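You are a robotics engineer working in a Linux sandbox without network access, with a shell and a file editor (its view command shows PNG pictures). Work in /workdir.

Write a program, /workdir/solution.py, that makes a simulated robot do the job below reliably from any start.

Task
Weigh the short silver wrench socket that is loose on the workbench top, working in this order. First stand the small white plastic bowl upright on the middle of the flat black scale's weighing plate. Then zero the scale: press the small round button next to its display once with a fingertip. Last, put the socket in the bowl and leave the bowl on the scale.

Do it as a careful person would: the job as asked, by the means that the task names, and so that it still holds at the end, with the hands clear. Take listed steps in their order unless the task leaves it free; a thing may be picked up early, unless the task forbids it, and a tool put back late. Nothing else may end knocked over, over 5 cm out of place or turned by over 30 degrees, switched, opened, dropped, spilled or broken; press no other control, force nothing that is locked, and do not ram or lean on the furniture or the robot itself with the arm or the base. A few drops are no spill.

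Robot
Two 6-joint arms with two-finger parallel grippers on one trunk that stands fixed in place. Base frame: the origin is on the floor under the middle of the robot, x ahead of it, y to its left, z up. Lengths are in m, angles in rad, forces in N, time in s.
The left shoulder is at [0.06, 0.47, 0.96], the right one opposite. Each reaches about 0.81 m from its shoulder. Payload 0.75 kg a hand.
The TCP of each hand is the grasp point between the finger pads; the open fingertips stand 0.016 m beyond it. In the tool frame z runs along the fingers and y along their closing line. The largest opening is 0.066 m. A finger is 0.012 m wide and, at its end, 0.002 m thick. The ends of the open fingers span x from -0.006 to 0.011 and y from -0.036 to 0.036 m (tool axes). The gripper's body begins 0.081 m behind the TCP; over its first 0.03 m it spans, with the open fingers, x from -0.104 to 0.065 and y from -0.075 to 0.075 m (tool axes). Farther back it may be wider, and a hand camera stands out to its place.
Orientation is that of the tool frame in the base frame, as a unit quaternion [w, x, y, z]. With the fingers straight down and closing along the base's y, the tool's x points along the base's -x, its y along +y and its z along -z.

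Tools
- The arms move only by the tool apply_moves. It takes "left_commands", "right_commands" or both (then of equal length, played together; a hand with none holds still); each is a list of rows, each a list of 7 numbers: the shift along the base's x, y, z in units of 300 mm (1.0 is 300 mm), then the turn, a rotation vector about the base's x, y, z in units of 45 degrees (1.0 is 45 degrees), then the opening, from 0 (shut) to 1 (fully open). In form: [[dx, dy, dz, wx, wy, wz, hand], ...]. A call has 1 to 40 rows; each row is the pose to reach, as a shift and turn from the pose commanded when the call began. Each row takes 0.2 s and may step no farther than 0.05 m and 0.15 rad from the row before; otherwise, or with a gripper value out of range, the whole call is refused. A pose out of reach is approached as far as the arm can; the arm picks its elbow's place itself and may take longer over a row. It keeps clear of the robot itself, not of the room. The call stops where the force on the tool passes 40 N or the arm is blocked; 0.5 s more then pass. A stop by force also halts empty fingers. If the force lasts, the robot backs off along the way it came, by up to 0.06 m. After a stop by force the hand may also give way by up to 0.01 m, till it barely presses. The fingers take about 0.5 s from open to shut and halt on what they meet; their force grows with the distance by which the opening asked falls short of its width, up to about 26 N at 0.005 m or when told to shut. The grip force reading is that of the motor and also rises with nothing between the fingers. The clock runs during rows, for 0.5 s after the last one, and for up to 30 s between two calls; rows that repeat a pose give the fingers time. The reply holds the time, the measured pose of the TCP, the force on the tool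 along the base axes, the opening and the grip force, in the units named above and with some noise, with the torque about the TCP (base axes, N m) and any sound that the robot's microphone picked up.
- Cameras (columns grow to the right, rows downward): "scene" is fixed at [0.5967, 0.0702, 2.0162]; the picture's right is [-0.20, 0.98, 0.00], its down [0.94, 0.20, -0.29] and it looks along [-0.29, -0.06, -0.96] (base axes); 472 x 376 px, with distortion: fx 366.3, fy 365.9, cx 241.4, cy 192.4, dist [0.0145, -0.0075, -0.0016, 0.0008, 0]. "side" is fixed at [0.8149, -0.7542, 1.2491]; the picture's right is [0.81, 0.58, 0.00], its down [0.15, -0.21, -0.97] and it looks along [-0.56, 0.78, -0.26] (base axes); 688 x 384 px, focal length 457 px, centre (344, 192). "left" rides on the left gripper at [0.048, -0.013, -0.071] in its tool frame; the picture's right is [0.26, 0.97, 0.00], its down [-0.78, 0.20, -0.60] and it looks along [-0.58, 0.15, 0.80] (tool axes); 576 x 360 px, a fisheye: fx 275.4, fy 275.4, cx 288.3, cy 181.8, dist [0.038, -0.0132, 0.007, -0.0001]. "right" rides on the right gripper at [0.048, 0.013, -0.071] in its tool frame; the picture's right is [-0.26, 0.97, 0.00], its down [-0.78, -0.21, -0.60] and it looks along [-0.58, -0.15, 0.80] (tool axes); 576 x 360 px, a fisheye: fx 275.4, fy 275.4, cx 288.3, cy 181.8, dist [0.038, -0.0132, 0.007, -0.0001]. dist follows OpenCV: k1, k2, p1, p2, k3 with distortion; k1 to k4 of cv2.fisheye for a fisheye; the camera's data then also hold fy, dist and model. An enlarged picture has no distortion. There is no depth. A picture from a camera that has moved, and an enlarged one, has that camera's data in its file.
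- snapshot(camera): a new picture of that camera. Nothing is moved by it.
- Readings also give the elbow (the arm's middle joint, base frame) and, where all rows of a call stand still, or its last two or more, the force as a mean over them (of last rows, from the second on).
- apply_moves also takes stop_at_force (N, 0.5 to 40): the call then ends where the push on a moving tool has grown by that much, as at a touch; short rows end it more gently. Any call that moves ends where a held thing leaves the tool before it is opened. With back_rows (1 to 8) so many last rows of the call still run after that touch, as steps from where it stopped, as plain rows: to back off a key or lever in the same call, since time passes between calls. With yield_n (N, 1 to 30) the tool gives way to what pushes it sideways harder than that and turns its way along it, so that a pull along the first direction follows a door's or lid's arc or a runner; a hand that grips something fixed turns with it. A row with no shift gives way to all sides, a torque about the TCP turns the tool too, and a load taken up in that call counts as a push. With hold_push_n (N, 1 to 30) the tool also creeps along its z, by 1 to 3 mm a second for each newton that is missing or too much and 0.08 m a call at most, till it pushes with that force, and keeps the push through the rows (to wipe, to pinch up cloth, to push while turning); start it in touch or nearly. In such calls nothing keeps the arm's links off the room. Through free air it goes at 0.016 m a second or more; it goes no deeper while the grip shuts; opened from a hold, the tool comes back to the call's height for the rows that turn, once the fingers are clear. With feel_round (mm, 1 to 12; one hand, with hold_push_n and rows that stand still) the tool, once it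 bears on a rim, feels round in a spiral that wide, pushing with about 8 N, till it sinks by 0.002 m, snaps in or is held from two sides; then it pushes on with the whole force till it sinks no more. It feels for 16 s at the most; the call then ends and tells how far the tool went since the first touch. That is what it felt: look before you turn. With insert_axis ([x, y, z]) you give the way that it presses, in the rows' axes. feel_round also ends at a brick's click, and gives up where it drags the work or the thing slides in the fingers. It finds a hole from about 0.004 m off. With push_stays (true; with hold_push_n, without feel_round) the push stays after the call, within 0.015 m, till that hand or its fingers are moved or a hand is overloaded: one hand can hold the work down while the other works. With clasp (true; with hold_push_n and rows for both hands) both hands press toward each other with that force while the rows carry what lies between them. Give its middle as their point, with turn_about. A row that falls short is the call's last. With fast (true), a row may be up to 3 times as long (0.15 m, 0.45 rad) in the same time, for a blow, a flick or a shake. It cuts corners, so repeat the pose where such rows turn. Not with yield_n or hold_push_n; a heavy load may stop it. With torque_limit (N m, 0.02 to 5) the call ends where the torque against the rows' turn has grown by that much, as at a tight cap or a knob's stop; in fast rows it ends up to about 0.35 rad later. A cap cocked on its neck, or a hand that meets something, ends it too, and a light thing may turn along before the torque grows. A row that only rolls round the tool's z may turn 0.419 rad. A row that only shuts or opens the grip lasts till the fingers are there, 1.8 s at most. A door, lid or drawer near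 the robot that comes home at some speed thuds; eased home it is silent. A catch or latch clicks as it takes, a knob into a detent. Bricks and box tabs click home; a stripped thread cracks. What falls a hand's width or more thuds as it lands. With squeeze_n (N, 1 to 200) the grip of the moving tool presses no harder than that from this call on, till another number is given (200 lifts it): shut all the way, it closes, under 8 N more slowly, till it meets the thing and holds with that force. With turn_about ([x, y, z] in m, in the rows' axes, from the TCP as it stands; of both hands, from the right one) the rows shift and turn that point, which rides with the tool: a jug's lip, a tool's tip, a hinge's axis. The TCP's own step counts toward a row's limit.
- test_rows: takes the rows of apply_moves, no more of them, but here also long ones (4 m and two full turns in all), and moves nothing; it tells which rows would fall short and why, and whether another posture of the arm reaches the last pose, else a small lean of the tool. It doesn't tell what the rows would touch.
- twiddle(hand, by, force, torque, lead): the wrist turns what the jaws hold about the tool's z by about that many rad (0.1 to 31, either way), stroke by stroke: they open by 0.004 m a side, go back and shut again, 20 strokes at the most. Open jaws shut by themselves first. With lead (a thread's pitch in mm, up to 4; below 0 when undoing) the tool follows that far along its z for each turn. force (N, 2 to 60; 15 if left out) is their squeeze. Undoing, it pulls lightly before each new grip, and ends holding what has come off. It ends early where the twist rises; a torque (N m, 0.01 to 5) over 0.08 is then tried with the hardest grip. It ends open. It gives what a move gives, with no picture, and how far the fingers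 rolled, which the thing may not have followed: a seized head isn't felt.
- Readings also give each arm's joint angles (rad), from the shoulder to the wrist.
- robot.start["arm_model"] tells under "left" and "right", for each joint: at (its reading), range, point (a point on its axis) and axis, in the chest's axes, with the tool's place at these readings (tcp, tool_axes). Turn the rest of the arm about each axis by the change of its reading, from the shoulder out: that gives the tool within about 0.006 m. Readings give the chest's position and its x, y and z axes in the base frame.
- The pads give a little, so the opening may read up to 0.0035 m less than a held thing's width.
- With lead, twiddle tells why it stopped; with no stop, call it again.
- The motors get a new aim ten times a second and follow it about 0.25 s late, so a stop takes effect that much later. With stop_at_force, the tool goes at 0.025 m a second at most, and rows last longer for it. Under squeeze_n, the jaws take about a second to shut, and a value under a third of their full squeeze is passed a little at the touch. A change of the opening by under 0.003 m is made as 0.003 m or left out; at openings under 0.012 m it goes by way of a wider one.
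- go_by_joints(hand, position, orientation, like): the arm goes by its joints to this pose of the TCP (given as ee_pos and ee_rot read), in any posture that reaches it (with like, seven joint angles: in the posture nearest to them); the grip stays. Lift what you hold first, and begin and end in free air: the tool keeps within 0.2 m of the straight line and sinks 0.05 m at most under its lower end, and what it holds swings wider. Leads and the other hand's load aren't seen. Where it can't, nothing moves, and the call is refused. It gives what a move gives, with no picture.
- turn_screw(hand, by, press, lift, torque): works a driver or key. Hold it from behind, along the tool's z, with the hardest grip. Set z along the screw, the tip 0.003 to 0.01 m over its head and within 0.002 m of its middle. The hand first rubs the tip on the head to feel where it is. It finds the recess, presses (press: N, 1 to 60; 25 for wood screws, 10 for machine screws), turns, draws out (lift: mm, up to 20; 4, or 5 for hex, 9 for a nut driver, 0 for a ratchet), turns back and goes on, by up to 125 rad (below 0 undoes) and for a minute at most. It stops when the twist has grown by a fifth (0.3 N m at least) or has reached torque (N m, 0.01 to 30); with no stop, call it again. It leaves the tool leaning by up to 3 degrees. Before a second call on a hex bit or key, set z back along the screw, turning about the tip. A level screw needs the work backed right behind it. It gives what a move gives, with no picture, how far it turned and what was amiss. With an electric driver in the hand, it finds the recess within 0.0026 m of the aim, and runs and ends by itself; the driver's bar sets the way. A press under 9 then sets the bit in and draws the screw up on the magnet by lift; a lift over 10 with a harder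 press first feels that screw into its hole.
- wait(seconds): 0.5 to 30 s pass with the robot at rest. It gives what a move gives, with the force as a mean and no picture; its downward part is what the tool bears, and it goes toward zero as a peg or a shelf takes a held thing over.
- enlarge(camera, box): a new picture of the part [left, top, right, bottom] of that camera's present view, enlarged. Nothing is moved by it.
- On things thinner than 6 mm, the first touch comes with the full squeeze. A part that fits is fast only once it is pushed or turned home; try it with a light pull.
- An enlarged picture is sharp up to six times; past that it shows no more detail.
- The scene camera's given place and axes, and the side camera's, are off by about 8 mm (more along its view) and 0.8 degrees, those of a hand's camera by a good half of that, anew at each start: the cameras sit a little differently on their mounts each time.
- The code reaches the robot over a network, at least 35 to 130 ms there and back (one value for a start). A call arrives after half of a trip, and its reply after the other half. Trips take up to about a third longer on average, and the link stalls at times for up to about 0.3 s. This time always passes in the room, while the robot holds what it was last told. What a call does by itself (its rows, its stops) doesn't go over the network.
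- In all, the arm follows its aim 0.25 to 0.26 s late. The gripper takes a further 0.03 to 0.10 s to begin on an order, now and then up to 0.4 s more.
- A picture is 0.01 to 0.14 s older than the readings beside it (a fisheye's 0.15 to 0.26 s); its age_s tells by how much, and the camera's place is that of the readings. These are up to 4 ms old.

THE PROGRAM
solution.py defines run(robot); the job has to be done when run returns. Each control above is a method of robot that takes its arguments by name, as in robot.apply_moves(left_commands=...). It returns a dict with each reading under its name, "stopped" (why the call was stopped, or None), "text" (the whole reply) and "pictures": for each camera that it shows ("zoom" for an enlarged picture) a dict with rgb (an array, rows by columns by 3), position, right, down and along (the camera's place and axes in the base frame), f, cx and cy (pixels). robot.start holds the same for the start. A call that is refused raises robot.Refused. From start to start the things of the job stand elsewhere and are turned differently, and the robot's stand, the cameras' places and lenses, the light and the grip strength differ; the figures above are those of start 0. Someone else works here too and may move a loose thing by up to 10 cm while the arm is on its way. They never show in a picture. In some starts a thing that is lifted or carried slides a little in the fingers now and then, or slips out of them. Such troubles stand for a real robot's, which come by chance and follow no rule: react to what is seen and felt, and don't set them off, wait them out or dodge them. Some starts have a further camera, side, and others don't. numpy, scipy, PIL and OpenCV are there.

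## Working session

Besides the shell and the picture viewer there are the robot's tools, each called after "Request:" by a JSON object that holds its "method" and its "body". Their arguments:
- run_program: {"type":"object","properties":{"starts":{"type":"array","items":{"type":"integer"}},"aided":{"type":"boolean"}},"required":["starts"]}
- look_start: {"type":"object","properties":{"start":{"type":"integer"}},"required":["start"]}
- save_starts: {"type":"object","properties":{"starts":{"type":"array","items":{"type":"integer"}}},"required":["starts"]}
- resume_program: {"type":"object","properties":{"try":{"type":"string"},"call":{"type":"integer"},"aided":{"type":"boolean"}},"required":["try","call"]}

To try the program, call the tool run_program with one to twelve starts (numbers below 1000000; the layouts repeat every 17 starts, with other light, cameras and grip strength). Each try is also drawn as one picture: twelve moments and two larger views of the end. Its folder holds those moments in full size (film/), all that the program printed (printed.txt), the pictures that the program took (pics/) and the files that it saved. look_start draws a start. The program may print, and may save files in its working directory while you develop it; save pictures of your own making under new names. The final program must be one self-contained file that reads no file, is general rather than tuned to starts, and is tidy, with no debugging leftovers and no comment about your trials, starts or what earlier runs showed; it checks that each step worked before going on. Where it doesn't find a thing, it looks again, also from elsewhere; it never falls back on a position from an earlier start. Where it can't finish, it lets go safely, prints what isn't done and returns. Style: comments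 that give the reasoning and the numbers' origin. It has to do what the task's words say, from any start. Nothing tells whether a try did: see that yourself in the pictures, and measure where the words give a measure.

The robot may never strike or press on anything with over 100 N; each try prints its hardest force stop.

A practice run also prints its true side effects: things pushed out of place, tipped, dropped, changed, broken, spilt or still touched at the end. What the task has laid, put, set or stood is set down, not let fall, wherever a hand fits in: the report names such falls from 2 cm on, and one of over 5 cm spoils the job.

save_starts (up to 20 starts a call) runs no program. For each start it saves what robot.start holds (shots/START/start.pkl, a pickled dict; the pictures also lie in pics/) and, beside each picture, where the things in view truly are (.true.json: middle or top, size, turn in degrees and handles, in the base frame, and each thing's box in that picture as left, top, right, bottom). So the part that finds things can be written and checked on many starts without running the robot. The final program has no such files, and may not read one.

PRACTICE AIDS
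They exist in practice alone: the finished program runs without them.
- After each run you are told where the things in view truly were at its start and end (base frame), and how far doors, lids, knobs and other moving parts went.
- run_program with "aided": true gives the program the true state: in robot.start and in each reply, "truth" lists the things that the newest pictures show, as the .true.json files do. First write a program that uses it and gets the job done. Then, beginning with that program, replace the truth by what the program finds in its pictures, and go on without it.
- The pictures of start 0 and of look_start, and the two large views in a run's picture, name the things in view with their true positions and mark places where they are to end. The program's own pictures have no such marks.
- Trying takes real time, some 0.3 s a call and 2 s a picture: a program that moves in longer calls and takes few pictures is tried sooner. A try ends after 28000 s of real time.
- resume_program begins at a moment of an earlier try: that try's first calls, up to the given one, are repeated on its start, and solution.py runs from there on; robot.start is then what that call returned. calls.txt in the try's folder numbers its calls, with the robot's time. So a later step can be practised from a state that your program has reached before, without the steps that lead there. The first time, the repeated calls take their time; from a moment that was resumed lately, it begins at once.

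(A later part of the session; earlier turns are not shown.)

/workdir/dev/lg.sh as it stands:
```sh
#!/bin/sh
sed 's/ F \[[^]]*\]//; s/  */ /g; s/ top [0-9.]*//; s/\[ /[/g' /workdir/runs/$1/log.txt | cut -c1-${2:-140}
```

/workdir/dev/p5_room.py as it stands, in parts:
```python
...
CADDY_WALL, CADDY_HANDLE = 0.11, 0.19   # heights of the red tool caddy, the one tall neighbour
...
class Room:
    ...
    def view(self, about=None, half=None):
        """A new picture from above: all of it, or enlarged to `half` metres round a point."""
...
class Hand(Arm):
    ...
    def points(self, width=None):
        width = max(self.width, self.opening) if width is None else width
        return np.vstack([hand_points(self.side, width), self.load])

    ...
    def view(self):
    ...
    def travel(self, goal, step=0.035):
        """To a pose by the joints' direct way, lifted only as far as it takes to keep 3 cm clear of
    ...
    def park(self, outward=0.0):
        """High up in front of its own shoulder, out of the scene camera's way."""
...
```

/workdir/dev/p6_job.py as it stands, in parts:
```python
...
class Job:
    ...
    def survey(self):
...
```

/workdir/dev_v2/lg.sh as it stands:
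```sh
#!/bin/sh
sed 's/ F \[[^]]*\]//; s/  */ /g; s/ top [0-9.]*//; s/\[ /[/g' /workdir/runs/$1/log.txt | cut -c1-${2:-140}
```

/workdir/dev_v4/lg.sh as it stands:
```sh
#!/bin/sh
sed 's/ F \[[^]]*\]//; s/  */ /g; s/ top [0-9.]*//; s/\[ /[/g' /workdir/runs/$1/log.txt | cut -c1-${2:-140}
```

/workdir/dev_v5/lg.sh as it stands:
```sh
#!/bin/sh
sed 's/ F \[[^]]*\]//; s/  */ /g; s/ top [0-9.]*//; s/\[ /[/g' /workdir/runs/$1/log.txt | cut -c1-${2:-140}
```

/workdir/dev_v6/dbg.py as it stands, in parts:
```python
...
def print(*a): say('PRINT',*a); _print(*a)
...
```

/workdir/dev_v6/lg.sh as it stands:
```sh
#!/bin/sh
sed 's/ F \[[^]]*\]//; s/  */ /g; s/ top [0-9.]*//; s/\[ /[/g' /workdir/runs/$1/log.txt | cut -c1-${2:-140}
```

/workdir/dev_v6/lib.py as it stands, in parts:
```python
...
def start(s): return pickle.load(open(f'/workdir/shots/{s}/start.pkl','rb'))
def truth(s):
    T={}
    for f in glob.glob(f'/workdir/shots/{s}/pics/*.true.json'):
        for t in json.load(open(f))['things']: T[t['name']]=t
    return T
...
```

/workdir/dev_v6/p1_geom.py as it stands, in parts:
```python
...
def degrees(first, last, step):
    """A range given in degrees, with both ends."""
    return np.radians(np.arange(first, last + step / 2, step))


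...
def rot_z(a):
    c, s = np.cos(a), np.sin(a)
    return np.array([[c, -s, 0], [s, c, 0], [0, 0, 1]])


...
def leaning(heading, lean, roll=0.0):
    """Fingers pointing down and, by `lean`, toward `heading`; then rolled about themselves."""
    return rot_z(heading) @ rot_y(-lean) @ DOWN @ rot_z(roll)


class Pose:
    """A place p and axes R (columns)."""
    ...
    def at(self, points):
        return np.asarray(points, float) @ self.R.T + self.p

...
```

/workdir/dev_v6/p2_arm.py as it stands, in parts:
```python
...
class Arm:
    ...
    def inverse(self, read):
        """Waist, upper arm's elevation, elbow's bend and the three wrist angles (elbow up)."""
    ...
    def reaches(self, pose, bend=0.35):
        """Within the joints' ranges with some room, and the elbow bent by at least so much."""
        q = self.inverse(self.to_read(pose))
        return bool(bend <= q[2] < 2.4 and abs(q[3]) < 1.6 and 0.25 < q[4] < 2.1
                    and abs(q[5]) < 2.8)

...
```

```bash
cd /workdir/dev; cat split.py; cat fault.py; cat f_sock.py; cat build.sh; cat sm.sh; cat t_reach.py | head -60
```

```text
# ---- DEV: the bowl's carry row by row, then stop
_travel=Hand.travel
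def _stravel(s,goal,step=0.035):
    if len(s.load)==48:
        send=s.send
        def cut(goals):
            del s.send
            for g in goals:
                s.send([g]); b=_T['plastic bowl']; say('ROW',np.array(b['centre'])*1e3,b.get('tilt'),'read foot',(s.pose.at(s.load)[:,2].min()-s.room.bench)*1e3)
            raise SystemError('done')
        s.send=cut
    return _travel(s,goal,step)
Hand.travel=_stravel

# ---- DEV: let go on the way, to practise the recovery
import zlib
_F={'left':1}
_travel=Hand.travel
def _ftravel(s,goal,step=0.035):
    rng=np.random.default_rng(zlib.crc32(s.robot.start['pictures']['scene']['rgb'].tobytes()))
    if len(s.load)==FAULT_POINTS and _F['left']:
        _F['left']-=1; share=rng.uniform(*FAULT_SHARE); send=s.send
        def cut(goals):
            del s.send
            s.send(goals[:max(1,int(share*len(goals)))]); s.opening=s.width+0.012; s.send([s.command]*2); s.opening=0.0; s.send([s.command]*4)
            say('FAULT at share %.2f'%share,s.pose.p*1e3)
            s.restart(s.read,False)
            raise Trouble('dev drop')
        s.send=cut
    return _travel(s,goal,step)
Hand.travel=_ftravel
FAULT_POINTS=24; FAULT_SHARE=(0.1,0.8)
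#!/bin/sh
cd /workdir/dev; cat p1_geom.py p2_arm.py p3_vision.py p4_things.py p5_room.py p6_job.py "$@" > ../solution.py
[ $# -gt 0 ] && sed -i 's/return np.sum(slope\[seen\] > 0.12) > 40/return _cnt(np.sum(slope[seen] > 0.12), seen.sum()) > 40/' ../solution.py
python -m pyflakes ../solution.py 2>/dev/null | head; python -c "import ast;ast.parse(open('../solution.py').read())"
#!/bin/sh
# summary of the logs of one run
for d in /workdir/runs/$1_start*; do echo "== $(basename $d)"; grep -E "PRINT|FAULT|CALL|END|NONE|moved\? .* (True|None)|relay .* \[|Traceback" $d/log.txt | sed 's/  */ /g; s/\[ /[/g' | cut -c1-${2:-150}; done
exec(open('/workdir/dev/lib.py').read())
class Rb: pass
rng=np.random.default_rng(int(sys.argv[1]) if len(sys.argv)>1 else 0)
for s in (0,1,3,4,5,7,11,12,13,16):
    rb=Rb(); rb.start=start(s); T=truth(s); job=Job(rb); room=job.room
    sc=np.array(T['parts scale']['centre']); b0=np.array(T['plastic bowl']['centre']); s0=np.array(T['socket']['centre'])
    room.bench=0.9; room.view=lambda *a: room.whole; room.scale=Thing([sc[0],sc[1],0.918],np.eye(3),SCALE); room.map_caddy()
    bad=[];bads=[];n=0
    while n<40:
        a=rng.uniform(0,6.28); p=b0+rng.uniform(0.05,0.1)*rot_z(a)[:,0]; p[2]=0.976
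        room.bowl=None
        if room.gap(Pose(p).at(circle(FOOT+0.005,-0.07,24)[0])).min()<0.004 or room.gap(Pose(p).at(circle(RIM,0,24)[0])).min()<0.005 or p[0]<sc[0]-0.09: continue
        n+=1
        for h in job.hands:
            # true hand error only: the scene camera's error does not change what is reachable
            h.shift=rng.normal(0,0.006,3)-[0,0,0.006]; h.skew=rot(rng.normal(0,0.035,3)+np.radians([0,-1.5,0]))
        room.bowl=Thing(p,np.eye(3),BOWL)
        if not any(True for h in job.hands for w in job.pinches(h,room.bowl)): bad.append((p[:2]*1e3).round().astype(int).tolist())
    room.bowl=Thing(room.scale.at(PLATE)+BOWL_HEIGHT*UP,np.eye(3),BOWL); n=0; C=[]
    while n<0:
        a=rng.uniform(0,6.28); p=s0+rng.uniform(0.05,0.1)*rot_z(a)[:,0]; p[2]=0.93
        if room.gap(Pose(p).at(circle(0.03,-0.015,24)[0])).min()<0.01: continue
        n+=1
        for h in job.hands: h.shift=rng.normal(0,0.006,3)-[0,0,0.006]; h.skew=rot(rng.normal(0,0.035,3)+np.radians([0,-1.5,0]))
        w=cheapest(w for h in job.hands for w in job.ways(h,Thing(p,np.eye(3),SOCKET)))
        C.append(round(w[0]*1e3) if w else (p[:2]*1e3).round().tolist())
    print(s,sc[:2]*1e3,b0[:2]*1e3,'bowl bad',bad,'socket',C,flush=True)
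```

```bash
cd /workdir/dev; cat p3_vision.py; cat p1_geom.py
```

```text
# ----------------------------------------------------------------------------- seeing


class View:
    """A picture with its camera, and the parts of it that something is known to hide."""

    def __init__(self, picture, camera=None):
        self.rgb = picture["rgb"].astype(np.float32)
        self.camera = camera or self.given(picture)
        self.focal = np.array([picture["f"], picture.get("fy", picture["f"])], float)
        self.middle = np.array([picture["cx"], picture["cy"]], float) - 0.5     # from a pixel's middle
        self.model, self.dist = picture.get("model"), picture.get("dist")
        self.covers = []

    @staticmethod
    def given(picture):
        u, _, vt = np.linalg.svd(np.column_stack([picture[k] for k in ("right", "down", "along")]))
        return Pose(picture["position"], u @ vt)

    def project(self, points):
        v = self.camera.local(points)
        k = self.dist
        if self.model == "fisheye":
            r = np.hypot(v[..., 0], v[..., 1]) + 1e-12
            t = np.minimum(np.arctan2(r, v[..., 2]), 1.5)
            t2 = t * t
            xy = v[..., :2] * (t * (1 + t2 * (k[0] + t2 * (k[1] + t2 * (k[2] + t2 * k[3])))) / r)[..., None]
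        else:
            xy = v[..., :2] / np.maximum(v[..., 2:], 1e-4)
            if k is not None:
                x, y = np.clip(xy[..., 0], -1.3, 1.3), np.clip(xy[..., 1], -1.3, 1.3)
                r2 = x * x + y * y
                g = 1 + r2 * (k[0] + r2 * (k[1] + r2 * k[4]))
                xy = np.stack([x * g + 2 * k[2] * x * y + k[3] * (r2 + 2 * x * x),
                               y * g + k[2] * (r2 + 2 * y * y) + 2 * k[3] * x * y], -1)
        return xy * self.focal + self.middle

    def pixels_per_metre(self, point):
        return self.focal[0] / np.linalg.norm(point - self.camera.p)

    def at_height(self, points, z):
        """Points slid along their lines of sight to that height."""
        eye = self.camera.p
        return eye + (points - eye) * (z - eye[2]) / (points[..., 2:] - eye[2])

    def directions(self, points):
        """Stereographic, so that a finger right beside the lens has a finite outline."""
        v = unit(self.camera.local(points))
        return 2 * v[..., :2] / np.maximum(1 + v[..., 2:], 0.3)

    def cover(self, points, margin=0.01):
        """Marks the outline of these points, and `margin` rad round it, as hidden."""
        sides = ConvexHull(self.directions(points)).equations
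        self.covers.append(sides - [0, 0, margin])

    def sees(self, points):
        uv = self.project(points)
        height, width = self.rgb.shape[:2]
        seen = np.all((uv > 2) & (uv < [width - 3, height - 3]), axis=-1)
        if self.model == "fisheye":   # its corners are black
            seen &= np.linalg.norm(uv - self.middle, axis=-1) < 0.53 * width
        if self.covers:
            s = self.directions(points)
            for sides in self.covers:
                near = seen.copy()
                for side in sides:
                    near &= s @ side[:2] + side[2] < 0
                seen &= ~near
        return seen

    def sample(self, uv, blur=0.0):
        rgb = cv2.GaussianBlur(self.rgb, (0, 0), blur) if blur > 0.4 else self.rgb
        uv = uv.astype(np.float32)
        return cv2.remap(rgb, uv[..., 0], uv[..., 1], cv2.INTER_LINEAR,
                         borderMode=cv2.BORDER_REPLICATE)

    def plane(self, frame, half, cell):
        """The picture laid on the xy plane of a frame (rows along x): colours, seen, points."""
        a, b = (cell * np.arange(-round(h / cell), round(h / cell) + 1) for h in half)
        points = frame.at(np.stack(np.broadcast_arrays(a[:, None], b[None, :], 0.0), -1))
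        blur = 0.45 * cell * self.pixels_per_metre(frame.p)
        return self.sample(self.project(points), blur), self.sees(points), points


class Edges:
    """Points of a thing's outlines in its own frame. The tangents run anticlockwise as seen;
    `colour` weighs the change of red, green and blue going outward (all zero: any change)."""

    def __init__(self, *parts):
        self.points = np.vstack([p[0] for p in parts])
        self.tangents = unit(np.vstack([p[1] for p in parts]))
        self.colour = np.vstack([np.broadcast_to(p[2], p[0].shape) for p in parts]).astype(float)
        self.any = ~self.colour.any(axis=1)


def circle(radius, z, count):
    a = 2 * np.pi * (np.arange(count) + 0.5) / count
    c, s = np.cos(a), np.sin(a)
    return np.column_stack([radius * c, radius * s, z + 0 * a]), np.column_stack([-s, c, 0 * a])


def strokes(corners, spacing, closed=True):
    """Points along straight sides, keeping off the corners."""
    corners = np.asarray(corners, float)
    points, tangents = [], []
    for a, b in list(zip(corners, np.roll(corners, -1, axis=0)))[:None if closed else -1]:
        count = max(1, round(np.linalg.norm(b - a) / spacing))
        points.append(a + np.outer((np.arange(count) + 1) / (count + 1), b - a))
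        tangents.append(np.tile(b - a, (count, 1)))
    return np.vstack(points), np.vstack(tangents)


def spins(first, last, step):
    """Turns about the vertical, given in degrees, as rotation vectors."""
    return np.outer(degrees(first, last, step), UP)


UNTURNED = np.zeros((1, 3))
UNDECIDED = 0.25    # the score of a hidden part of an outline: about what clutter gets by chance


def pedestal(rgb):
    """Added to colours before their ratios are taken, or the grain would pass for edges: on the
    black mat, and on the red caddy, since it grows with a colour's strongest part."""
    return 27 + 0.3 * np.ptp(rgb, axis=-1, keepdims=True)


def summits(score, apart, count):
    """The rows and columns of the highest local maxima."""
    peaks = np.argwhere(score == ndimage.maximum_filter(score, apart))
    return peaks[np.argsort(-score[tuple(peaks.T)])[:count]]


def search(view, model, pose, half, cell, normal=None, turns=UNTURNED, sizes=(1.0,), count=5):
    """Slides a model's outlines over a plane through `pose` and returns the best poses with their
    scores. The plane faces the camera unless `normal` is given; `sizes` try other distances."""
    eye = view.camera.p
    frame = Pose(pose.p, align(UP, eye - pose.p if normal is None else normal))

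    def on_plane(points):
        p, e = frame.local(points), frame.local(eye)
        return (e + (p - e) * (e[2] / (e[2] - p[:, 2]))[:, None])[:, :2]

    tries = []
    for turn in turns:
        turned = Pose(pose.p, pose.R @ rot(turn))
        edges = model(turned.local(eye))
        at = on_plane(turned.at(edges.points))
        along = unit(on_plane(turned.at(edges.points + 1e-4 * edges.tangents)) - at)
        tries += [(turned, size, edges, np.rint(at * size / cell).astype(int),
                   along[:, ::-1] * [1, -1]) for size in sizes]
    pad = max(np.abs(t[3]).max() for t in tries) + 1
    rgb, seen, points = view.plane(frame, [h + pad * cell for h in half], cell)
    log = cv2.GaussianBlur(np.log(rgb + pedestal(rgb)), (0, 0), 0.8)
    slope = np.stack(np.gradient(log, axis=(0, 1)), 2)
    rows, columns = seen.shape[0] - 2 * pad, seen.shape[1] - 2 * pad
    maps = {}

    def agreement(colour, sector):
        """How well each cell looks like such an edge."""
        key = (tuple(colour), sector)
        if key not in maps:
            n = np.array([np.cos(sector * np.pi / 12), np.sin(sector * np.pi / 12)], np.float32)
            if colour.any():
                g = slope @ colour.astype(np.float32)
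                across, size = np.maximum(g @ n, 0), np.linalg.norm(g, axis=2)
            else:
                across = np.linalg.norm(np.einsum("ijkc,k->ijc", slope, n), axis=2) / 1.5
                size = np.linalg.norm(slope, axis=(2, 3)) / 1.5
            maps[key] = np.where(seen, (across / (size + 1e-6)) ** 4 * size / (size + 0.04), UNDECIDED)
        return maps[key]

    found = []
    for turned, size, edges, at, outward in tries:
        score = np.zeros((rows, columns), np.float32)
        sectors = np.rint(np.arctan2(outward[:, 1], outward[:, 0]) * 12 / np.pi).astype(int) % 24
        for (i, j), colour, sector in zip(at + pad, edges.colour, sectors):
            score += agreement(colour, sector)[i:i + rows, j:j + columns]
        for i, j in summits(score, 5, count):
            p = points[i + pad, j + pad]
            found.append((score[i, j] / len(at), p, Pose(eye + (p - eye) / size, turned.R)))
    best = []       # they must differ in place or in tilt
    for score, p, candidate in sorted(found, key=lambda f: -f[0]):
        if len(best) < count and all(np.linalg.norm(p - at) > 2.5 * cell
                                     or angle(candidate.R[:, 2], other.R[:, 2]) > 0.1
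                                     for _, at, other in best):
            best.append((score, p, candidate))
    return {candidate: score for score, _, candidate in best}


class Fit:
    """A model's pose drawn onto the edges of a picture.
    seen: the share of its outlines in view; match: the share of those that lie on an edge."""

    def __init__(self, view, model, pose, reach, tolerance, spread=(0.02, 0.05), expected=None):
        """reach, tolerance: how far off an edge may be at first and at last (m).
        spread: how far place and axes are thought to lie from `expected` (m, rad)."""
        self.pose, self.seen, self.match = pose, 0.0, 0.0
        expected = expected or pose
        prior = 1 / np.concatenate([np.broadcast_to(s, 3) for s in spread])
        for span in np.r_[np.geomspace(reach, 2.5 * tolerance, 5), 2.5 * tolerance]:
            edges = model(self.pose.local(view.camera.p))
            density = view.pixels_per_metre(self.pose.p)
            found = self.measure(view, edges, max(span * density, 2.5))
            if found is None:
                return
            keep, target, outward, strength = found
            points = edges.points[keep]
            slack = max(span / 2.5 * density, 0.8)
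            for _ in range(3):
                world = self.pose.at(points)
                uv = view.project(world)
                miss = np.sum((target - uv) * outward, axis=1)
                by_place = np.column_stack([np.sum((view.project(world + 1e-5 * e) - uv) * outward, 1)
                                            for e in np.eye(3)]) / 1e-5
                jacobian = np.hstack([by_place, np.cross(world - self.pose.p, by_place)])
                weight = np.sqrt(strength) / (1 + (miss / slack) ** 2) / slack
                off = np.r_[expected.p - self.pose.p, rot_vector(expected.R @ self.pose.R.T)]
                system = np.vstack([jacobian * weight[:, None], np.diag(prior)])
                step = np.linalg.lstsq(system, np.r_[miss * weight, off * prior], rcond=None)[0]
                self.pose = Pose(self.pose.p + step[:3], rot(step[3:]) @ self.pose.R)
        miss = np.sum((target - view.project(self.pose.at(points))) * outward, axis=1)
        hits = (np.abs(miss) < slack) & (strength > 0.35)
        self.seen, self.match = float(keep.mean()), float(hits.mean())

    def measure(self, view, edges, span):
        """For each point in view, the likeliest edge within `span` pixels across the outline."""
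        world = self.pose.at(edges.points)
        keep = view.sees(world)
        if keep.sum() < 10:
            return None
        uv = view.project(world[keep])
        along = unit(view.project(self.pose.at(edges.points + 1e-4 * edges.tangents)[keep]) - uv)
        outward = along[:, ::-1] * [-1, 1]
        steps = np.arange(-np.ceil(span) - 3, np.ceil(span) + 3.1, 0.5)
        lines = uv[:, None] + steps[None, :, None] * outward[:, None]
        profile = sum(view.sample(lines + k * along[:, None]) for k in (-1.2, 0, 1.2)) / 3
        slope = 2 * ndimage.gaussian_filter1d(profile, 1.6, axis=1, order=1)
        slope /= (profile + pedestal(profile)).mean(axis=1, keepdims=True)
        answer = np.where(edges.any[keep, None], np.linalg.norm(slope, axis=2) / 1.5,
                          np.einsum("nsc,nc->ns", slope, edges.colour[keep]))
        inner = answer[:, 1:-1]
        peaks = (inner >= answer[:, :-2]) & (inner > answer[:, 2:]) & (np.abs(steps[1:-1]) <= span)
        liking = np.sqrt(np.maximum(inner, 0)) * np.exp(-0.5 * (steps[1:-1] / span) ** 2) * peaks
        k, n = liking.argmax(axis=1) + 1, np.arange(len(uv))
        before, at, after = answer[n, k - 1], answer[n, k], answer[n, k + 1]
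        between = np.clip(0.5 * (after - before) / np.maximum(2 * at - before - after, 1e-9), -1, 1)
        at = np.where(liking.max(axis=1) > 0, at, 0)
        return (keep, uv + (steps[k] + 0.5 * between)[:, None] * outward, outward,
                at ** 2 / (at ** 2 + 0.03 ** 2))

    @property
    def score(self):
        return self.match * np.sqrt(self.seen)

"""Weighs the socket: bowl onto the plate, scale zeroed, socket into the bowl.

The scene camera finds the things by fitting their outlines to its picture. Neither it nor the
arms are true to better than a centimetre, so a hand looks at each thing with its own camera before
it touches it. Between the steps the arms are parked, and a fresh look decides what comes next.
Lengths are in metres and angles in radians.
"""
import contextlib
import itertools
import re

import cv2
import numpy as np
from scipy import ndimage
from scipy.spatial import ConvexHull
from scipy.spatial.transform import Rotation

# ----------------------------------------------------------------------------- geometry

UP = np.array([0.0, 0.0, 1.0])
DOWN = np.diag([-1.0, 1.0, -1.0])   # fingers straight down, closing along the base's y


def unit(v):
    v = np.asarray(v, float)
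    return v / np.maximum(np.linalg.norm(v, axis=-1, keepdims=True), 1e-12)


def degrees(first, last, step):
    """A range given in degrees, with both ends."""
    return np.radians(np.arange(first, last + step / 2, step))


def rot(vector):
    return Rotation.from_rotvec(vector).as_matrix()


def rot_vector(matrix):
    return Rotation.from_matrix(matrix).as_rotvec()


def rot_x(a):
    c, s = np.cos(a), np.sin(a)
    return np.array([[1, 0, 0], [0, c, -s], [0, s, c]])


def rot_y(a):
    c, s = np.cos(a), np.sin(a)
    return np.array([[c, 0, s], [0, 1, 0], [-s, 0, c]])


def rot_z(a):
    c, s = np.cos(a), np.sin(a)
    return np.array([[c, -s, 0], [s, c, 0], [0, 0, 1]])


def align(a, b):
    """The shortest turn that takes direction a to direction b."""
    axis = np.cross(unit(a), unit(b))
    return rot(unit(axis) * np.arctan2(np.linalg.norm(axis), unit(a) @ unit(b)))


def angle(a, b):
    return float(np.arccos(np.clip(unit(a) @ unit(b), -1, 1)))


def bearing(v):
    return float(np.arctan2(v[1], v[0]))


def flat(v):
    return float(np.hypot(v[0], v[1]))


def leaning(heading, lean, roll=0.0):
    """Fingers pointing down and, by `lean`, toward `heading`; then rolled about themselves."""
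    return rot_z(heading) @ rot_y(-lean) @ DOWN @ rot_z(roll)


class Pose:
    """A place p and axes R (columns)."""

    def __init__(self, p, R=None):
        self.p = np.array(p, float)
        self.R = np.eye(3) if R is None else np.array(R, float)

    def __matmul__(self, other):
        return Pose(self.at(other.p), self.R @ other.R)

    def at(self, points):
        return np.asarray(points, float) @ self.R.T + self.p

    def local(self, points):
        return (np.asarray(points, float) - self.p) @ self.R

    def inverse(self):
        return Pose(-self.p @ self.R, self.R.T)

    def shifted(self, by):
        return Pose(self.p + by, self.R)

    def distance(self, other):
        """In metres, a radian counting as 0.3 m: about the ratio of a row's two limits."""
        return max(np.linalg.norm(other.p - self.p), 0.3 * np.linalg.norm(rot_vector(other.R @ self.R.T)))

    def toward(self, other, share):
        turn = rot(share * rot_vector(other.R @ self.R.T))
        return Pose(self.p + share * (other.p - self.p), turn @ self.R)


class Trouble(Exception):
    """A step that cannot be done or did not work."""


class Overload(Trouble):
    """A move that was stopped by the force on the tool."""
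```

```bash
cd /workdir/dev; cat lib.py; cat ../start0/pics/000_left.json; python3 - <<'E'
exec(open('/workdir/dev/lib.py').read())
R=leaning(0,0.5); print(R); print('cam at',R@[0.048,-0.013,-0.071],'looks',R@[-0.58,0.15,0.8])
E
cd /workdir/runs; grep -l "left the tool\|has lost" */printed.txt | wc -l; ls | wc -l; grep -B3 "CALL.*left the tool" */log.txt | grep -E "CALL" | cut -c1-140 | tail -40
```

```text
import pickle,sys,json,glob
sys.path.insert(0,'/workdir')
from mont import mont
for f in ('p1_geom','p2_arm','p3_vision','p4_things','p5_room','p6_job'): exec(open(f'/workdir/dev/{f}.py').read())
np.set_printoptions(linewidth=200,suppress=True,precision=1)
def start(s): return pickle.load(open(f'/workdir/shots/{s}/start.pkl','rb'))
def truth(s):
    T={}
    for f in glob.glob(f'/workdir/shots/{s}/pics/*.true.json'):
        for t in json.load(open(f))['things']: T[t['name']]=t
    return T
def readpose(d,side):
    w,x,y,z=d[side+'_ee_rot']; return Pose(d[side+'_ee_pos'],Rotation.from_quat([x,y,z,w]).as_matrix())
def draw(view,fits,k=1,crop=None):
    im=cv2.resize(view.rgb[:,:,::-1].astype(np.uint8),None,fx=k,fy=k,interpolation=cv2.INTER_CUBIC)
    for f in fits:
        if not hasattr(f,'marks'): continue
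        uv=view.project(f.pose.at(f.marks[3]))
        for p,h in zip(uv,f.marks[1]): cv2.circle(im,tuple(np.rint(((p+0.5)*k-0.5)*8).astype(int).tolist()),10,(0,255,0) if h else (0,0,255),-1,cv2.LINE_AA,3)
    return im
def calibrate(d,side):
    P=d['pictures'][side]; cam=readpose(d,side).inverse()@View.given(P); v=View(P,cam); m=finger_model(d[side+'_width'])
    c=search(v,m,Pose([0,0,0]),(0.012,0.012),0.0007,sizes=(0.88,0.92,0.96,1,1.04,1.08,1.12),count=4)
    f=max((Fit(v,m,p,0.002,0.0004,(0.005,0.008),Pose([0,0,0])) for p in c),key=lambda f:f.score)
    return f.pose.inverse()@cam
def cover_fingers(v,tool,w):
    for sign in (-1,1):
        c=finger_corners(FINGER,w,sign)
        for k in range(len(c)-1): v.cover(tool.at(c[k:k+2].reshape(-1,3)),0.02)
{"position": [0.2531, 0.4572, 1.2296], "right": [-0.2535, 0.9673, 0.0003], "down": [0.7805, 0.2043, 0.5908], "along": [0.5715, 0.15, -0.8068], "f": 275.4, "cx": 288.3, "cy": 181.8, "fy": 275.4, "dist": [0.038, -0.0132, 0.007, -0.0001], "model": "fisheye", "age_s": 0.225}[[-0.9  0.   0.5]
 [ 0.   1.   0. ]
 [-0.5  0.  -0.9]]
cam at [-0.1 -0.   0. ] looks [ 0.9  0.1 -0.4]
19
160
009_start4/log.txt: 79.7 CALL 59 apply_moves stopped in row 5 (right hand): the held thing left the tool; the commanded pose is now the meas
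014_start24/log.txt:114.0 CALL 97 apply_moves stopped in row 6 (right hand): the held thing left the tool; the commanded pose is now the mea
016_start28/log.txt: 90.4 CALL 68 apply_moves stopped in row 10 (right hand): the held thing left the tool; the commanded pose is now the me
016_start31/log.txt: 95.4 CALL 80 apply_moves stopped in row 7 (right hand): the held thing left the tool; the commanded pose is now the mea
017_start44/log.txt: 90.2 CALL 69 apply_moves stopped in row 6 (right hand): the held thing left the tool; the commanded pose is now the mea
019_start57/log.txt: 88.3 CALL 68 apply_moves stopped in row 9 (left hand): the held thing left the tool; the commanded pose is now the meas
019_start61/log.txt:123.1 CALL 94 apply_moves stopped in row 5 (left hand): the held thing left the tool; the commanded pose is now the meas
026_start55/log.txt:138.4 CALL 114 apply_moves stopped in row 7 (right hand): the held thing left the tool; the commanded pose is now the me
026_start55/log.txt:206.9 CALL 159 apply_moves stopped in row 8 (left hand): the held thing left the tool; the commanded pose is now the mea
026_start68/log.txt: 90.7 CALL 68 apply_moves stopped in row 2 (right hand): the held thing left the tool; the commanded pose is now the mea
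026_start68/log.txt:116.8 CALL 86 apply_moves stopped in row 7 (right hand): the held thing left the tool; the commanded pose is now the mea
026_start73/log.txt:164.3 CALL 121 apply_moves stopped in row 6 (right hand): the held thing left the tool; the commanded pose is now the me
027_start77/log.txt: 30.1 CALL 23 apply_moves stopped in row 14 (left hand): the held thing left the tool; the commanded pose is now the mea
027_start83/log.txt: 97.7 CALL 79 apply_moves stopped in row 7 (right hand): the held thing left the tool; the commanded pose is now the mea
027_start83/log.txt:124.6 CALL 98 apply_moves stopped in row 7 (right hand): the held thing left the tool; the commanded pose is now the mea
028_start92/log.txt:173.8 CALL 125 apply_moves stopped in row 11 (right hand): the held thing left the tool; the commanded pose is now the m
033_start102/log.txt:102.6 CALL 84 apply_moves stopped in row 9 (right hand): the held thing left the tool; the commanded pose is now the me
033_start102/log.txt:127.7 CALL 105 apply_moves stopped in row 3 (right hand): the held thing left the tool; the commanded pose is now the m
033_start99/log.txt:153.8 CALL 113 apply_moves stopped in row 11 (left hand): the held thing left the tool; the commanded pose is now the me
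```

```bash
cd /workdir; for v in dev_v1 dev_v2 dev_v3 dev_v4 dev_v5; do echo == $v; grep -n -A14 "def sweep" $v/p*.py | cut -d- -f3- | head -18; done; grep -l "not to be seen" runs/*/printed.txt; grep -c "find .* None" runs/*/log.txt | grep -v ":0"
```

```text
== dev_v1
== dev_v2
dev_v2/p6_job.py:75:    def sweep(self, hand, kinds):
        """Leaning by 30 degrees, a hand's camera looks straight down at half a metre of bench."""
        room, thing = self.room, None
        for heading in -np.sign(hand.shoulder[1]) * degrees(5, 55, 25):
            spot = hand.shoulder + 0.5 * rot_z(heading)[:, 0]
            hand.travel(Pose([*spot[:2], room.bench + CADDY_HANDLE + 0.05], leaning(heading, 0.5)))
            view = hand.view()
            thing = surest(locate(kinds, view, place, 0.015, tilt=0.06)
                           for place in room.likely(view, kinds[0], spot, (0.2, 0.2)))
            if thing is not None and thing.score > 0.75:    # nothing else vouches for it here
                thing = room.stood(thing, view)
                break
            thing = None
        hand.park()
        return thing
== dev_v3
dev_v3/p6_job.py:73:    def sweep(self, hand, kinds):
        """Leaning by 30 degrees, a hand's camera looks straight down at half a metre of bench."""
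        room, thing = self.room, None
        for heading in -np.sign(hand.shoulder[1]) * degrees(5, 55, 25):
            spot = hand.shoulder + 0.5 * rot_z(heading)[:, 0]
            hand.travel(Pose([*spot[:2], room.bench + CADDY_HANDLE + 0.05], leaning(heading, 0.5)))
            view = room.cover_bowl(hand.view(), kinds[0], 0.04)
            thing = surest(locate(kinds, view, place, 0.015, tilt=0.06)
                           for place in room.likely(view, kinds[0], spot, (0.2, 0.2)))
            if thing is not None and thing.score > 0.75:    # nothing else vouches for it here
                thing = room.stood(thing, view)
                break
            thing = None
        hand.park()
        return thing
== dev_v4
dev_v4/p6_job.py:72:    def sweep(self, hand, kinds):
        """Leaning by 30 degrees, a hand's camera looks straight down at half a metre of bench."""
        room, thing = self.room, None
        for heading in -np.sign(hand.shoulder[1]) * degrees(5, 55, 25):
            spot = hand.shoulder + 0.5 * rot_z(heading)[:, 0]
            hand.travel(Pose([*spot[:2], room.bench + CADDY_HANDLE + 0.05], leaning(heading, 0.5)))
            view = room.cover_bowl(hand.view(), kinds[0], 0.04)
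            thing = surest(locate(kinds, view, place, 0.015, tilt=0.06)
                           for place in room.likely(view, kinds[0], spot, (0.2, 0.2)))
            if thing is not None and thing.score > 0.75:    # nothing else vouches for it here
                thing = room.stood(thing, view)
                break
            thing = None
        hand.park()
        return thing
== dev_v5
dev_v5/p6_job.py:72:    def sweep(self, hand, kinds):
        """Leaning by 30 degrees, a hand's camera looks straight down at half a metre of bench."""
        room, thing = self.room, None
        for heading in -np.sign(hand.shoulder[1]) * degrees(5, 55, 25):
            spot = hand.shoulder + 0.5 * rot_z(heading)[:, 0]
            hand.travel(Pose([*spot[:2], room.bench + CADDY_HANDLE + 0.05], leaning(heading, 0.5)))
            view = room.cover_bowl(hand.view(), kinds[0], 0.04)
            thing = surest(kind.locate(view, place, 0.015, tilt=0.06)
                           for kind in kinds for place in room.likely(view, kind, spot, (0.2, 0.2)))
            if thing is not None and thing.score > 0.75:    # nothing else vouches for it here
                thing = room.stood(thing, view)
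                break
            thing = None
        hand.park()
        return thing
runs/009_start3/printed.txt
runs/009_start4/printed.txt
runs/014_start18/printed.txt
runs/009_start3/log.txt:8
runs/009_start4/log.txt:6
runs/014_start18/log.txt:42
runs/021_start0/log.txt:4
runs/022_start1/log.txt:4
runs/024_start2/log.txt:1
```

```bash
cd /workdir/dev; ./lg.sh 014_start18 150 | grep -n -m1 "find .* None"; ./lg.sh 014_start18 150 | awk '/find .* None/{c++} c==2' | head -40; ls ../runs/014_start18/pics | sed -n 30,80p | tr '\n' ' '; ./lg.sh 022_start1 150 | grep -B3 -A10 "find .* None" | head -60
```

```text
61: 58.1 find scale None
 63.9 find scale None
 67.3 move#55 l to [266.1 452.3 1162.9] lean 4 bend 1.48 err [-0.1 -0.1 1.9] dr 0.002 w 0.0655
 69.6 move#56 r to [260. -470. 1160.] lean 0 bend 1.48 err [-3.1 -1.1 1.2] dr 0.001 w 0.0658
 72.7 move#57 l to [558.1 426.4 1140.4] lean 29 bend 0.91 err [-1.1 1.7 -1.1] dr 0.001 w 0.0655
 73.8 locate#59 scale hand NONE seen 0.80 match 0.49 -guess [1.1 -1.8 6.4] tilt 3.9 -true [169.6 558.3 21.3] 0
 73.8 locate#59 scale hand NONE seen 0.74 match 0.33 -guess [15.5 6. -6.6] tilt 2.7 -true [191.6 473.2 -22.6] 0
 73.8 locate#59 scale hand NONE seen 0.72 match 0.30 -guess [-6.9 16.2 17.7] tilt 2.6 -true [167.4 327.2 32.7] 0
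 73.8 locate#59 scale hand NONE seen 0.79 match 0.43 -guess [26. -0.1 -21.4] tilt 7.4 -true [211.6 412.8 -6.4] 0
 77.0 move#60 l to [493. 220. 1140.4] lean 29 bend 0.97 err [-0.8 -0.2 -0.8] dr 0.001 w 0.0655
 78.1 locate#62 scale hand NONE seen 0.84 match 0.35 -guess [11.1 2.9 -12.9] tilt 2.7 -true [165.9 426.3 2. ] 0
 78.1 locate#62 scale hand NONE seen 1.00 match 0.35 -guess [7.8 -10.1 -3.9] tilt 4.5 -true [196.6 277.4 11. ] 0
 78.1 locate#62 scale hand NONE seen 1.00 match 0.39 -guess [19.7 -1.2 -16.6] tilt 3.5 -true [238.8 244.7 -32.5] 0
 78.1 locate#62 scale hand NONE seen 0.58 match 0.37 -guess [-31.3 -1.5 32.3] tilt 2.0 -true [72.9 263.6 16.3] 0
 81.4 move#63 l to [346.8 60.4 1140.4] lean 29 bend 1.03 err [-0.6 0.6 -0.3] dr 0.001 w 0.0655
 82.5 locate#65 scale hand NONE seen 0.99 match 0.62 -guess [4.6 -4.1 -0.6] tilt 0.4 -true [7.4 -9.6 -0.2] 0
 82.5 locate#65 scale hand NONE seen 0.80 match 0.51 -guess [0.7 0. 7.6] tilt 2.3 -true [-63.1 -0.6 22.6] 0
 82.5 locate#65 scale hand NONE seen 0.99 match 0.62 -guess [3.2 -3.5 -15.2] tilt 0.4 -true [7.4 -9.8 -0.3] 0
 82.5 locate#65 scale hand NONE seen 0.99 match 0.34 -guess [-2.3 -2. 2.3] tilt 2.3 -true [-13.7 -38.7 -13.7] 0
 87.3 move#66 l to [266.1 452.3 1162.9] lean 4 bend 1.48 err [0.2 -1.1 1. ] dr 0.001 w 0.0655
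 90.6 move#67 r to [558.1 -426.4 1140.4] lean 29 bend 0.95 err [-1.4 -0.7 -0.3] dr 0.002 w 0.0658
 91.7 locate#69 scale hand NONE seen 0.72 match 0.49 -guess [-15.7 1.8 12. ] tilt 3.1 -true [243.5 -296.2 27.3] 0
 91.7 locate#69 scale hand NONE seen 0.79 match 0.58 -guess [-0.5 6.2 8.6] tilt 7.8 -true [237.6 -300.2 9. ] 0
 91.7 locate#69 scale hand NONE seen 0.79 match 0.57 -guess [0.6 0.8 9.9] tilt 6.8 -true [208.7 -305.6 10.3] 0
 91.7 locate#69 scale hand NONE seen 0.80 match 0.59 -guess [28.6 -1.9 -4.8] tilt 7.0 -true [208.6 -305.6 10.5] 0
 95.0 move#70 r to [493. -220. 1140.4] lean 29 bend 0.95 err [2.6 0. 0.4] dr 0.002 w 0.0658
 96.1 locate#72 scale hand NONE seen 0.62 match 0.34 -guess [-22.7 -6.9 18.7] tilt 1.9 -true [-5.7 7.1 19.1] 0
 96.1 locate#72 scale hand NONE seen 0.88 match 0.30 -guess [9.6 -12.2 -19.4] tilt 4.0 -true [215.8 -323.9 -35.9] 0
 96.1 locate#72 scale hand NONE seen 0.81 match 0.33 -guess [-6. -1.4 2.8] tilt 1.5 -true [174.7 -306.7 -13.6] 0
 96.1 locate#72 scale hand NONE seen 0.64 match 0.30 -guess [7.7 4.8 -20.8] tilt 1.4 -true [28.8 50.6 -37.3] 0
 99.4 move#73 r to [346.8 -60.4 1140.4] lean 29 bend 0.95 err [0.6 -0.4 0.2] dr 0.002 w 0.0658
100.5 locate#75 scale hand NONE seen 0.79 match 0.51 -guess [4.9 -1. -3.4] tilt 5.2 -true [-2.6 7. 11.9] 0
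100.5 locate#75 scale hand NONE seen 0.82 match 0.35 -guess [0.7 1.3 5.7] tilt 0.4 -true [-12.5 26.3 21. ] 0
100.5 locate#75 scale hand NONE seen 0.84 match 0.29 -guess [-25.8 -9. 25.5] tilt 0.2 -true [1.4 32.3 9.1] 0
100.5 locate#75 scale hand NONE seen 0.87 match 0.29 -guess [14.4 12.7 -12.4] tilt 2.2 -true [48. 34.8 -28.8] 0
105.3 move#76 r to [260. -470. 1160.] lean 0 bend 1.48 err [1.3 1.2 -0.3] dr 0.001 w 0.0658
105.3 PRINT Trouble: the scale is not to be seen.
105.3 locate#77 scale scene NONE seen 1.00 match 0.58 -guess [0. 0.5 2. ] tilt 1.1 -true [8.2 -8.1 2.4] 0
105.3 locate#79 scale scene NONE seen 1.00 match 0.46 -guess [8. -3.5 -4.5] tilt 0.5 -true [26.2 5.8 55.5] 0
105.3 locate#80 scale scene NONE seen 1.00 match 0.51 -guess [8.3 -0.9 14.8] tilt 0.1 -true [55.8 -247.5 -52. ] 0
105.3 locate#81 scale scene NONE seen 1.00 match 0.27 -guess [-5.5 -21.4 -23. ] tilt 0.2 -true [-47.3 -44.7 -89.8] 0
031_left.png 032_zoom.json 032_zoom.png 033_zoom.json 033_zoom.png 042_zoom.json 042_zoom.png 043_zoom.json 043_zoom.png 046_zoom.json 046_zoom.png 050_zoom.json 050_zoom.png 051_scene.json 051_scene.png 052_zoom.json 052_zoom.png 053_zoom.json 053_zoom.png 054_zoom.json 054_zoom.png 055_zoom.json 055_zoom.png 059_zoom.json 059_zoom.png 060_scene.json 060_scene.png 061_zoom.json 061_zoom.png 062_zoom.json 062_zoom.png 063_zoom.json 063_zoom.png 064_zoom.json 064_zoom.png 070_left.json 070_left.png 074_left.json 074_left.png 078_left.json 078_left.png 083_right.json 083_right.png 087_right.json 087_right.png 090_right.json 090_right.png 093_zoom.json 093_zoom.png 094_scene.json 094_scene.png  78.2 locate#57 socket scene NONE seen 1.00 match 0.26 -guess [-1.1 -5.4 8.6] tilt 0.1 -true [-46.1 471.6 4.1] 0
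 78.2 locate#58 socket scene NONE seen 1.00 match 0.31 -guess [0.4 -0.3 -3.1] tilt 0.0 -true [-46.6 448.7 -7.6] 0
 78.2 locate#59 socket scene NONE seen 1.00 match 0.21 -guess [2.8 3.1 -9. ] tilt 0.1 -true [-46.2 490.1 -13.5] 0
 78.2 find socket None
 78.2 FIND False standing 0 None
 78.2 locate#60 socket scene NONE seen 0.00 match 0.00 -guess [-8.1 -8.1 0. ] tilt 0.0 -true [-1.3 -7.3 -4.5] 0
 78.2 plan reach the socket [0.0298, 'right', 0.009] 0.3s
 78.2 plan reach the socket [0.0237] 0.0s
 83.5 move#61 r to [433.3 -526.6 1007.6] lean 15 bend 1.70 err [0.3 1.8 1.9] w 0.0655
 84.6 locate#63 socket hand OK seen 1.00 match 1.00 -guess [2.5 -1. 4.9] tilt 1.0 -true [9.3 -0.2 0.4] 0
 84.6 adjust r [6.9 -0.6 -8.2] [0. 0. 0.]
 84.6 plan reach the socket [0.0239] 0.0s
 86.8 move#64 r to [438.4 -527.4 963.3] lean 15 bend 1.77 err [0. -0.2 1.3] w 0.0655
 88.0 locate#66 socket hand OK seen 1.00 match 1.00 -guess [-0.7 -1.1 -1.2] tilt 1.3 -true [6.1 -0.2 -5.7] 0
--
111.1 locate#84 socket scene NONE seen 1.00 match 0.24 -guess [-1.1 -5.2 7.8] tilt 0.1 -true [-100.1 461.8 1.3] 9
111.1 locate#85 socket scene NONE seen 1.00 match 0.31 -guess [0.4 -0.2 -3.5] tilt 0.0 -true [-100.6 438.8 -9.9] 9
111.1 locate#86 socket scene NONE seen 1.00 match 0.24 -guess [-11.9 -0.3 1.1] tilt 0.0 -true [-114.9 476.7 -5.4] 9
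111.1 find socket None
111.1 FIND False standing 9 None
111.1 locate#87 socket scene NONE seen 0.00 match 0.00 -guess [-8.1 -8.1 0. ] tilt 0.0 -true [-1.3 -7.3 -6.5] 9
111.1 plan reach the socket [0.0299, 'right', 0.009] 0.3s
111.1 plan reach the socket [0.0243] 0.0s
116.7 move#88 r to [487.3 -517. 1007.6] lean 15 bend 1.49 err [-2.1 -0.1 -2.8] w 0.0655
117.8 locate#90 socket hand OK seen 1.00 match 1.00 -guess [2.5 -1.4 0.9] tilt 6.6 -true [9.3 -0.6 -5.6] 9
117.8 adjust r [5.2 1.8 -7.9] [0. 0. 0.]
117.8 plan reach the socket [0.0249] 0.0s
120.1 move#91 r to [492.4 -517.6 963.3] lean 15 bend 1.56 err [1.3 -1.2 0.5] w 0.0655
121.2 locate#93 socket hand OK seen 1.00 match 1.00 -guess [-1.1 -0.6 0.1] tilt 7.5 -true [5.7 0.2 -6.4] 9
--
143.3 locate#111 socket scene NONE seen 1.00 match 0.24 -guess [-0.9 -4.8 6.2] tilt 0.1 -true [-16.9 471.2 2.7] 10
143.3 locate#112 socket scene NONE seen 1.00 match 0.31 -guess [0.4 -0.3 -3.1] tilt 0.0 -true [-17.6 447.7 -6.6] 10
143.3 locate#113 socket scene NONE seen 1.00 match 0.24 -guess [0.9 -15.2 7.5] tilt 0.0 -true [-17.1 470.8 4.1] 10
143.3 find socket None
143.3 FIND False standing 10 None
143.3 locate#114 socket scene NONE seen 0.00 match 0.00 -guess [-8.1 -8.1 0. ] tilt 0.0 -true [-1.3 -7.3 -3.5] 10
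143.3 plan reach the socket [0.0298, 'right', 0.009] 0.3s
143.3 plan reach the socket [0.0261] 0.0s
148.3 move#115 r to [404.3 -525.5 1007.6] lean 15 bend 1.77 err [-1.6 3.1 1.7] w 0.0660
149.4 locate#117 socket hand OK seen 1.00 match 0.79 -guess [-3.1 3.7 0.8] tilt 3.1 -true [3.7 4.5 -2.7] 10
149.4 adjust r [9.4 -1.3 -8.8] [0. 0. 0.]
149.4 plan reach the socket [0.0238] 0.0s
151.7 move#118 r to [409.4 -526.3 963.3] lean 15 bend 1.88 err [-0. 0.4 1.2] w 0.0660
152.8 locate#120 socket hand OK seen 1.00 match 0.81 -guess [-1.1 -1.3 -1.1] tilt 4.7 -true [5.7 -0.5 -4.6] 10
--
213.2 locate#158 socket scene NONE seen 1.00 match 0.24 -guess [-1. -5.1 7.4] tilt 0.1 -true [-14. 383.9 2.9] 18
213.2 locate#159 socket scene NONE seen 1.00 match 0.29 -guess [0.4 -0.3 -2.8] tilt 0.0 -true [-14.6 360.7 -7.3] 18
213.2 locate#160 socket scene NONE seen 1.00 match 0.21 -guess [2.8 2.9 -7.9] tilt 0.1 -true [-14.2 401.9 -12.4] 18
213.2 find socket None
213.2 FIND False standing 18 None
213.2 locate#161 socket scene NONE seen 0.00 match 0.00 -guess [-6.2 -11.8 -20. ] tilt 0.0 -true [0.6 -11. -24.5] 18
213.2 END 161 calls 67 pictures
```

```bash
cd /workdir/dev; python3 - <<'E'
exec(open('/workdir/dev/lib.py').read())
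np.set_printoptions(precision=2)
for s in range(17):
    T=truth(s); print(s,*[ (n[:6],np.array(T[n]['centre'][:2]).round(2).tolist()) for n in ('parts scale','plastic bowl','socket')])
class Rb: pass
rb=Rb(); rb.start=start(0); job=Job(rb)
for h in job.hands:
    s=np.sign(h.shoulder[1])
    for roll in (2.6,-2.6):
        R=leaning(0,0.5,roll); P=Pose([*(h.shoulder[:2]+[0.5,0]),1.14],R); cam=P@h.mount
        print(h.side,roll,h.reaches(P),h.inverse(P),cam.p,cam.R[:,2],cam.R[:,1], P.at(h.points())[:,2].min())
print(rb.start['arm_model']['left']['range'])
E
```

```text
0 ('parts ', [0.47, -0.11]) ('plasti', [0.42, 0.07]) ('socket', [0.53, -0.36])
1 ('parts ', [0.47, -0.06]) ('plasti', [0.43, 0.13]) ('socket', [0.53, -0.31])
2 ('parts ', [0.47, -0.06]) ('plasti', [0.46, 0.12]) ('socket', [0.55, -0.29])
3 ('parts ', [0.57, -0.06]) ('plasti', [0.51, 0.13]) ('socket', [0.66, -0.34])
4 ('parts ', [0.47, 0.09]) ('plasti', [0.46, 0.27]) ('socket', [0.57, -0.16])
5 ('parts ', [0.52, -0.06]) ('plasti', [0.48, 0.13]) ('socket', [0.61, -0.35])
6 ('parts ', [0.47, 0.09]) ('plasti', [0.43, 0.26]) ('socket', [0.47, -0.13])
7 ('parts ', [0.52, -0.11]) ('plasti', [0.54, 0.07]) ('socket', [0.6, -0.42])
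8 ('parts ', [0.52, -0.06]) ('plasti', [0.45, 0.12]) ('socket', [0.59, -0.31])
9 ('parts ', [0.47, 0.09]) ('plasti', [0.44, 0.29]) ('socket', [0.55, -0.25])
10 ('parts ', [0.47, 0.09]) ('plasti', [0.43, 0.26]) ('socket', [0.56, -0.17])
11 ('parts ', [0.52, -0.06]) ('plasti', [0.56, 0.13]) ('socket', [0.5, -0.25])
12 ('parts ', [0.52, -0.11]) ('plasti', [0.56, 0.08]) ('socket', [0.63, -0.43])
13 ('parts ', [0.52, -0.01]) ('plasti', [0.55, 0.17]) ('socket', [0.53, -0.2])
14 ('parts ', [0.47, 0.09]) ('plasti', [0.48, 0.26]) ('socket', [0.44, -0.16])
15 ('parts ', [0.47, 0.09]) ('plasti', [0.4, 0.28]) ('socket', [0.51, -0.2])
16 ('parts ', [0.57, -0.01]) ('plasti', [0.54, 0.17]) ('socket', [0.58, -0.33])
left 2.6 True [0.   1.19 0.96 0.   1.31 2.6 ] [0.56 0.51 1.22] [ 0.02 -0.43 -0.9 ] [-0.78 -0.58  0.25] 1.116580856191245
left -2.6 True [ 0.    1.19  0.96  0.    1.31 -2.6 ] [0.57 0.45 1.22] [-0.11  0.16 -0.98] [-0.96  0.22  0.15] 1.116580856191245
right 2.6 True [0.   1.19 0.95 0.   1.31 2.6 ] [ 0.57 -0.46  1.23] [-0.12 -0.17 -0.98] [-0.96 -0.23  0.15] 1.116580856191245
right -2.6 True [ 0.    1.19  0.95  0.    1.31 -2.6 ] [ 0.56 -0.51  1.22] [ 0.02  0.43 -0.9 ] [-0.78  0.57  0.25] 1.116580856191245
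[[-3.05433, 3.05433], [-1.81514, 1.22173], [0.0, 0.0], [0.03491, 3.10669], [-3.05433, 3.05433], [-1.8326, 2.19911], [-3.05433, 3.05433]]
```

```bash
cd /workdir/dev; cat > f_sweep.py <<'E'

# ---- DEV: collect the sweep's pictures
def _run(robot):
    job=Job(robot); job.survey(); room=job.room; OUT=[]
    for hand in job.hands:
        side=np.sign(hand.shoulder[1])
        for heading in -side*degrees(-5,55,20):
            spot=hand.shoulder+0.52*rot_z(heading)[:,0]
            hand.travel(Pose([*spot[:2], room.bench + CADDY_HANDLE + 0.04], leaning(heading, 0.5, -2.6*side)))
            v=hand.view(); OUT.append((hand.side,heading,spot,_VIEWS[-1],(v.camera.p,v.camera.R),v.covers,room.bench,dict(_T)))
        hand.park()
    pickle.dump(OUT,open('sweep.pkl','wb'))
E
./build.sh dbg.py f_sweep.py
```

```text
(no output)
```

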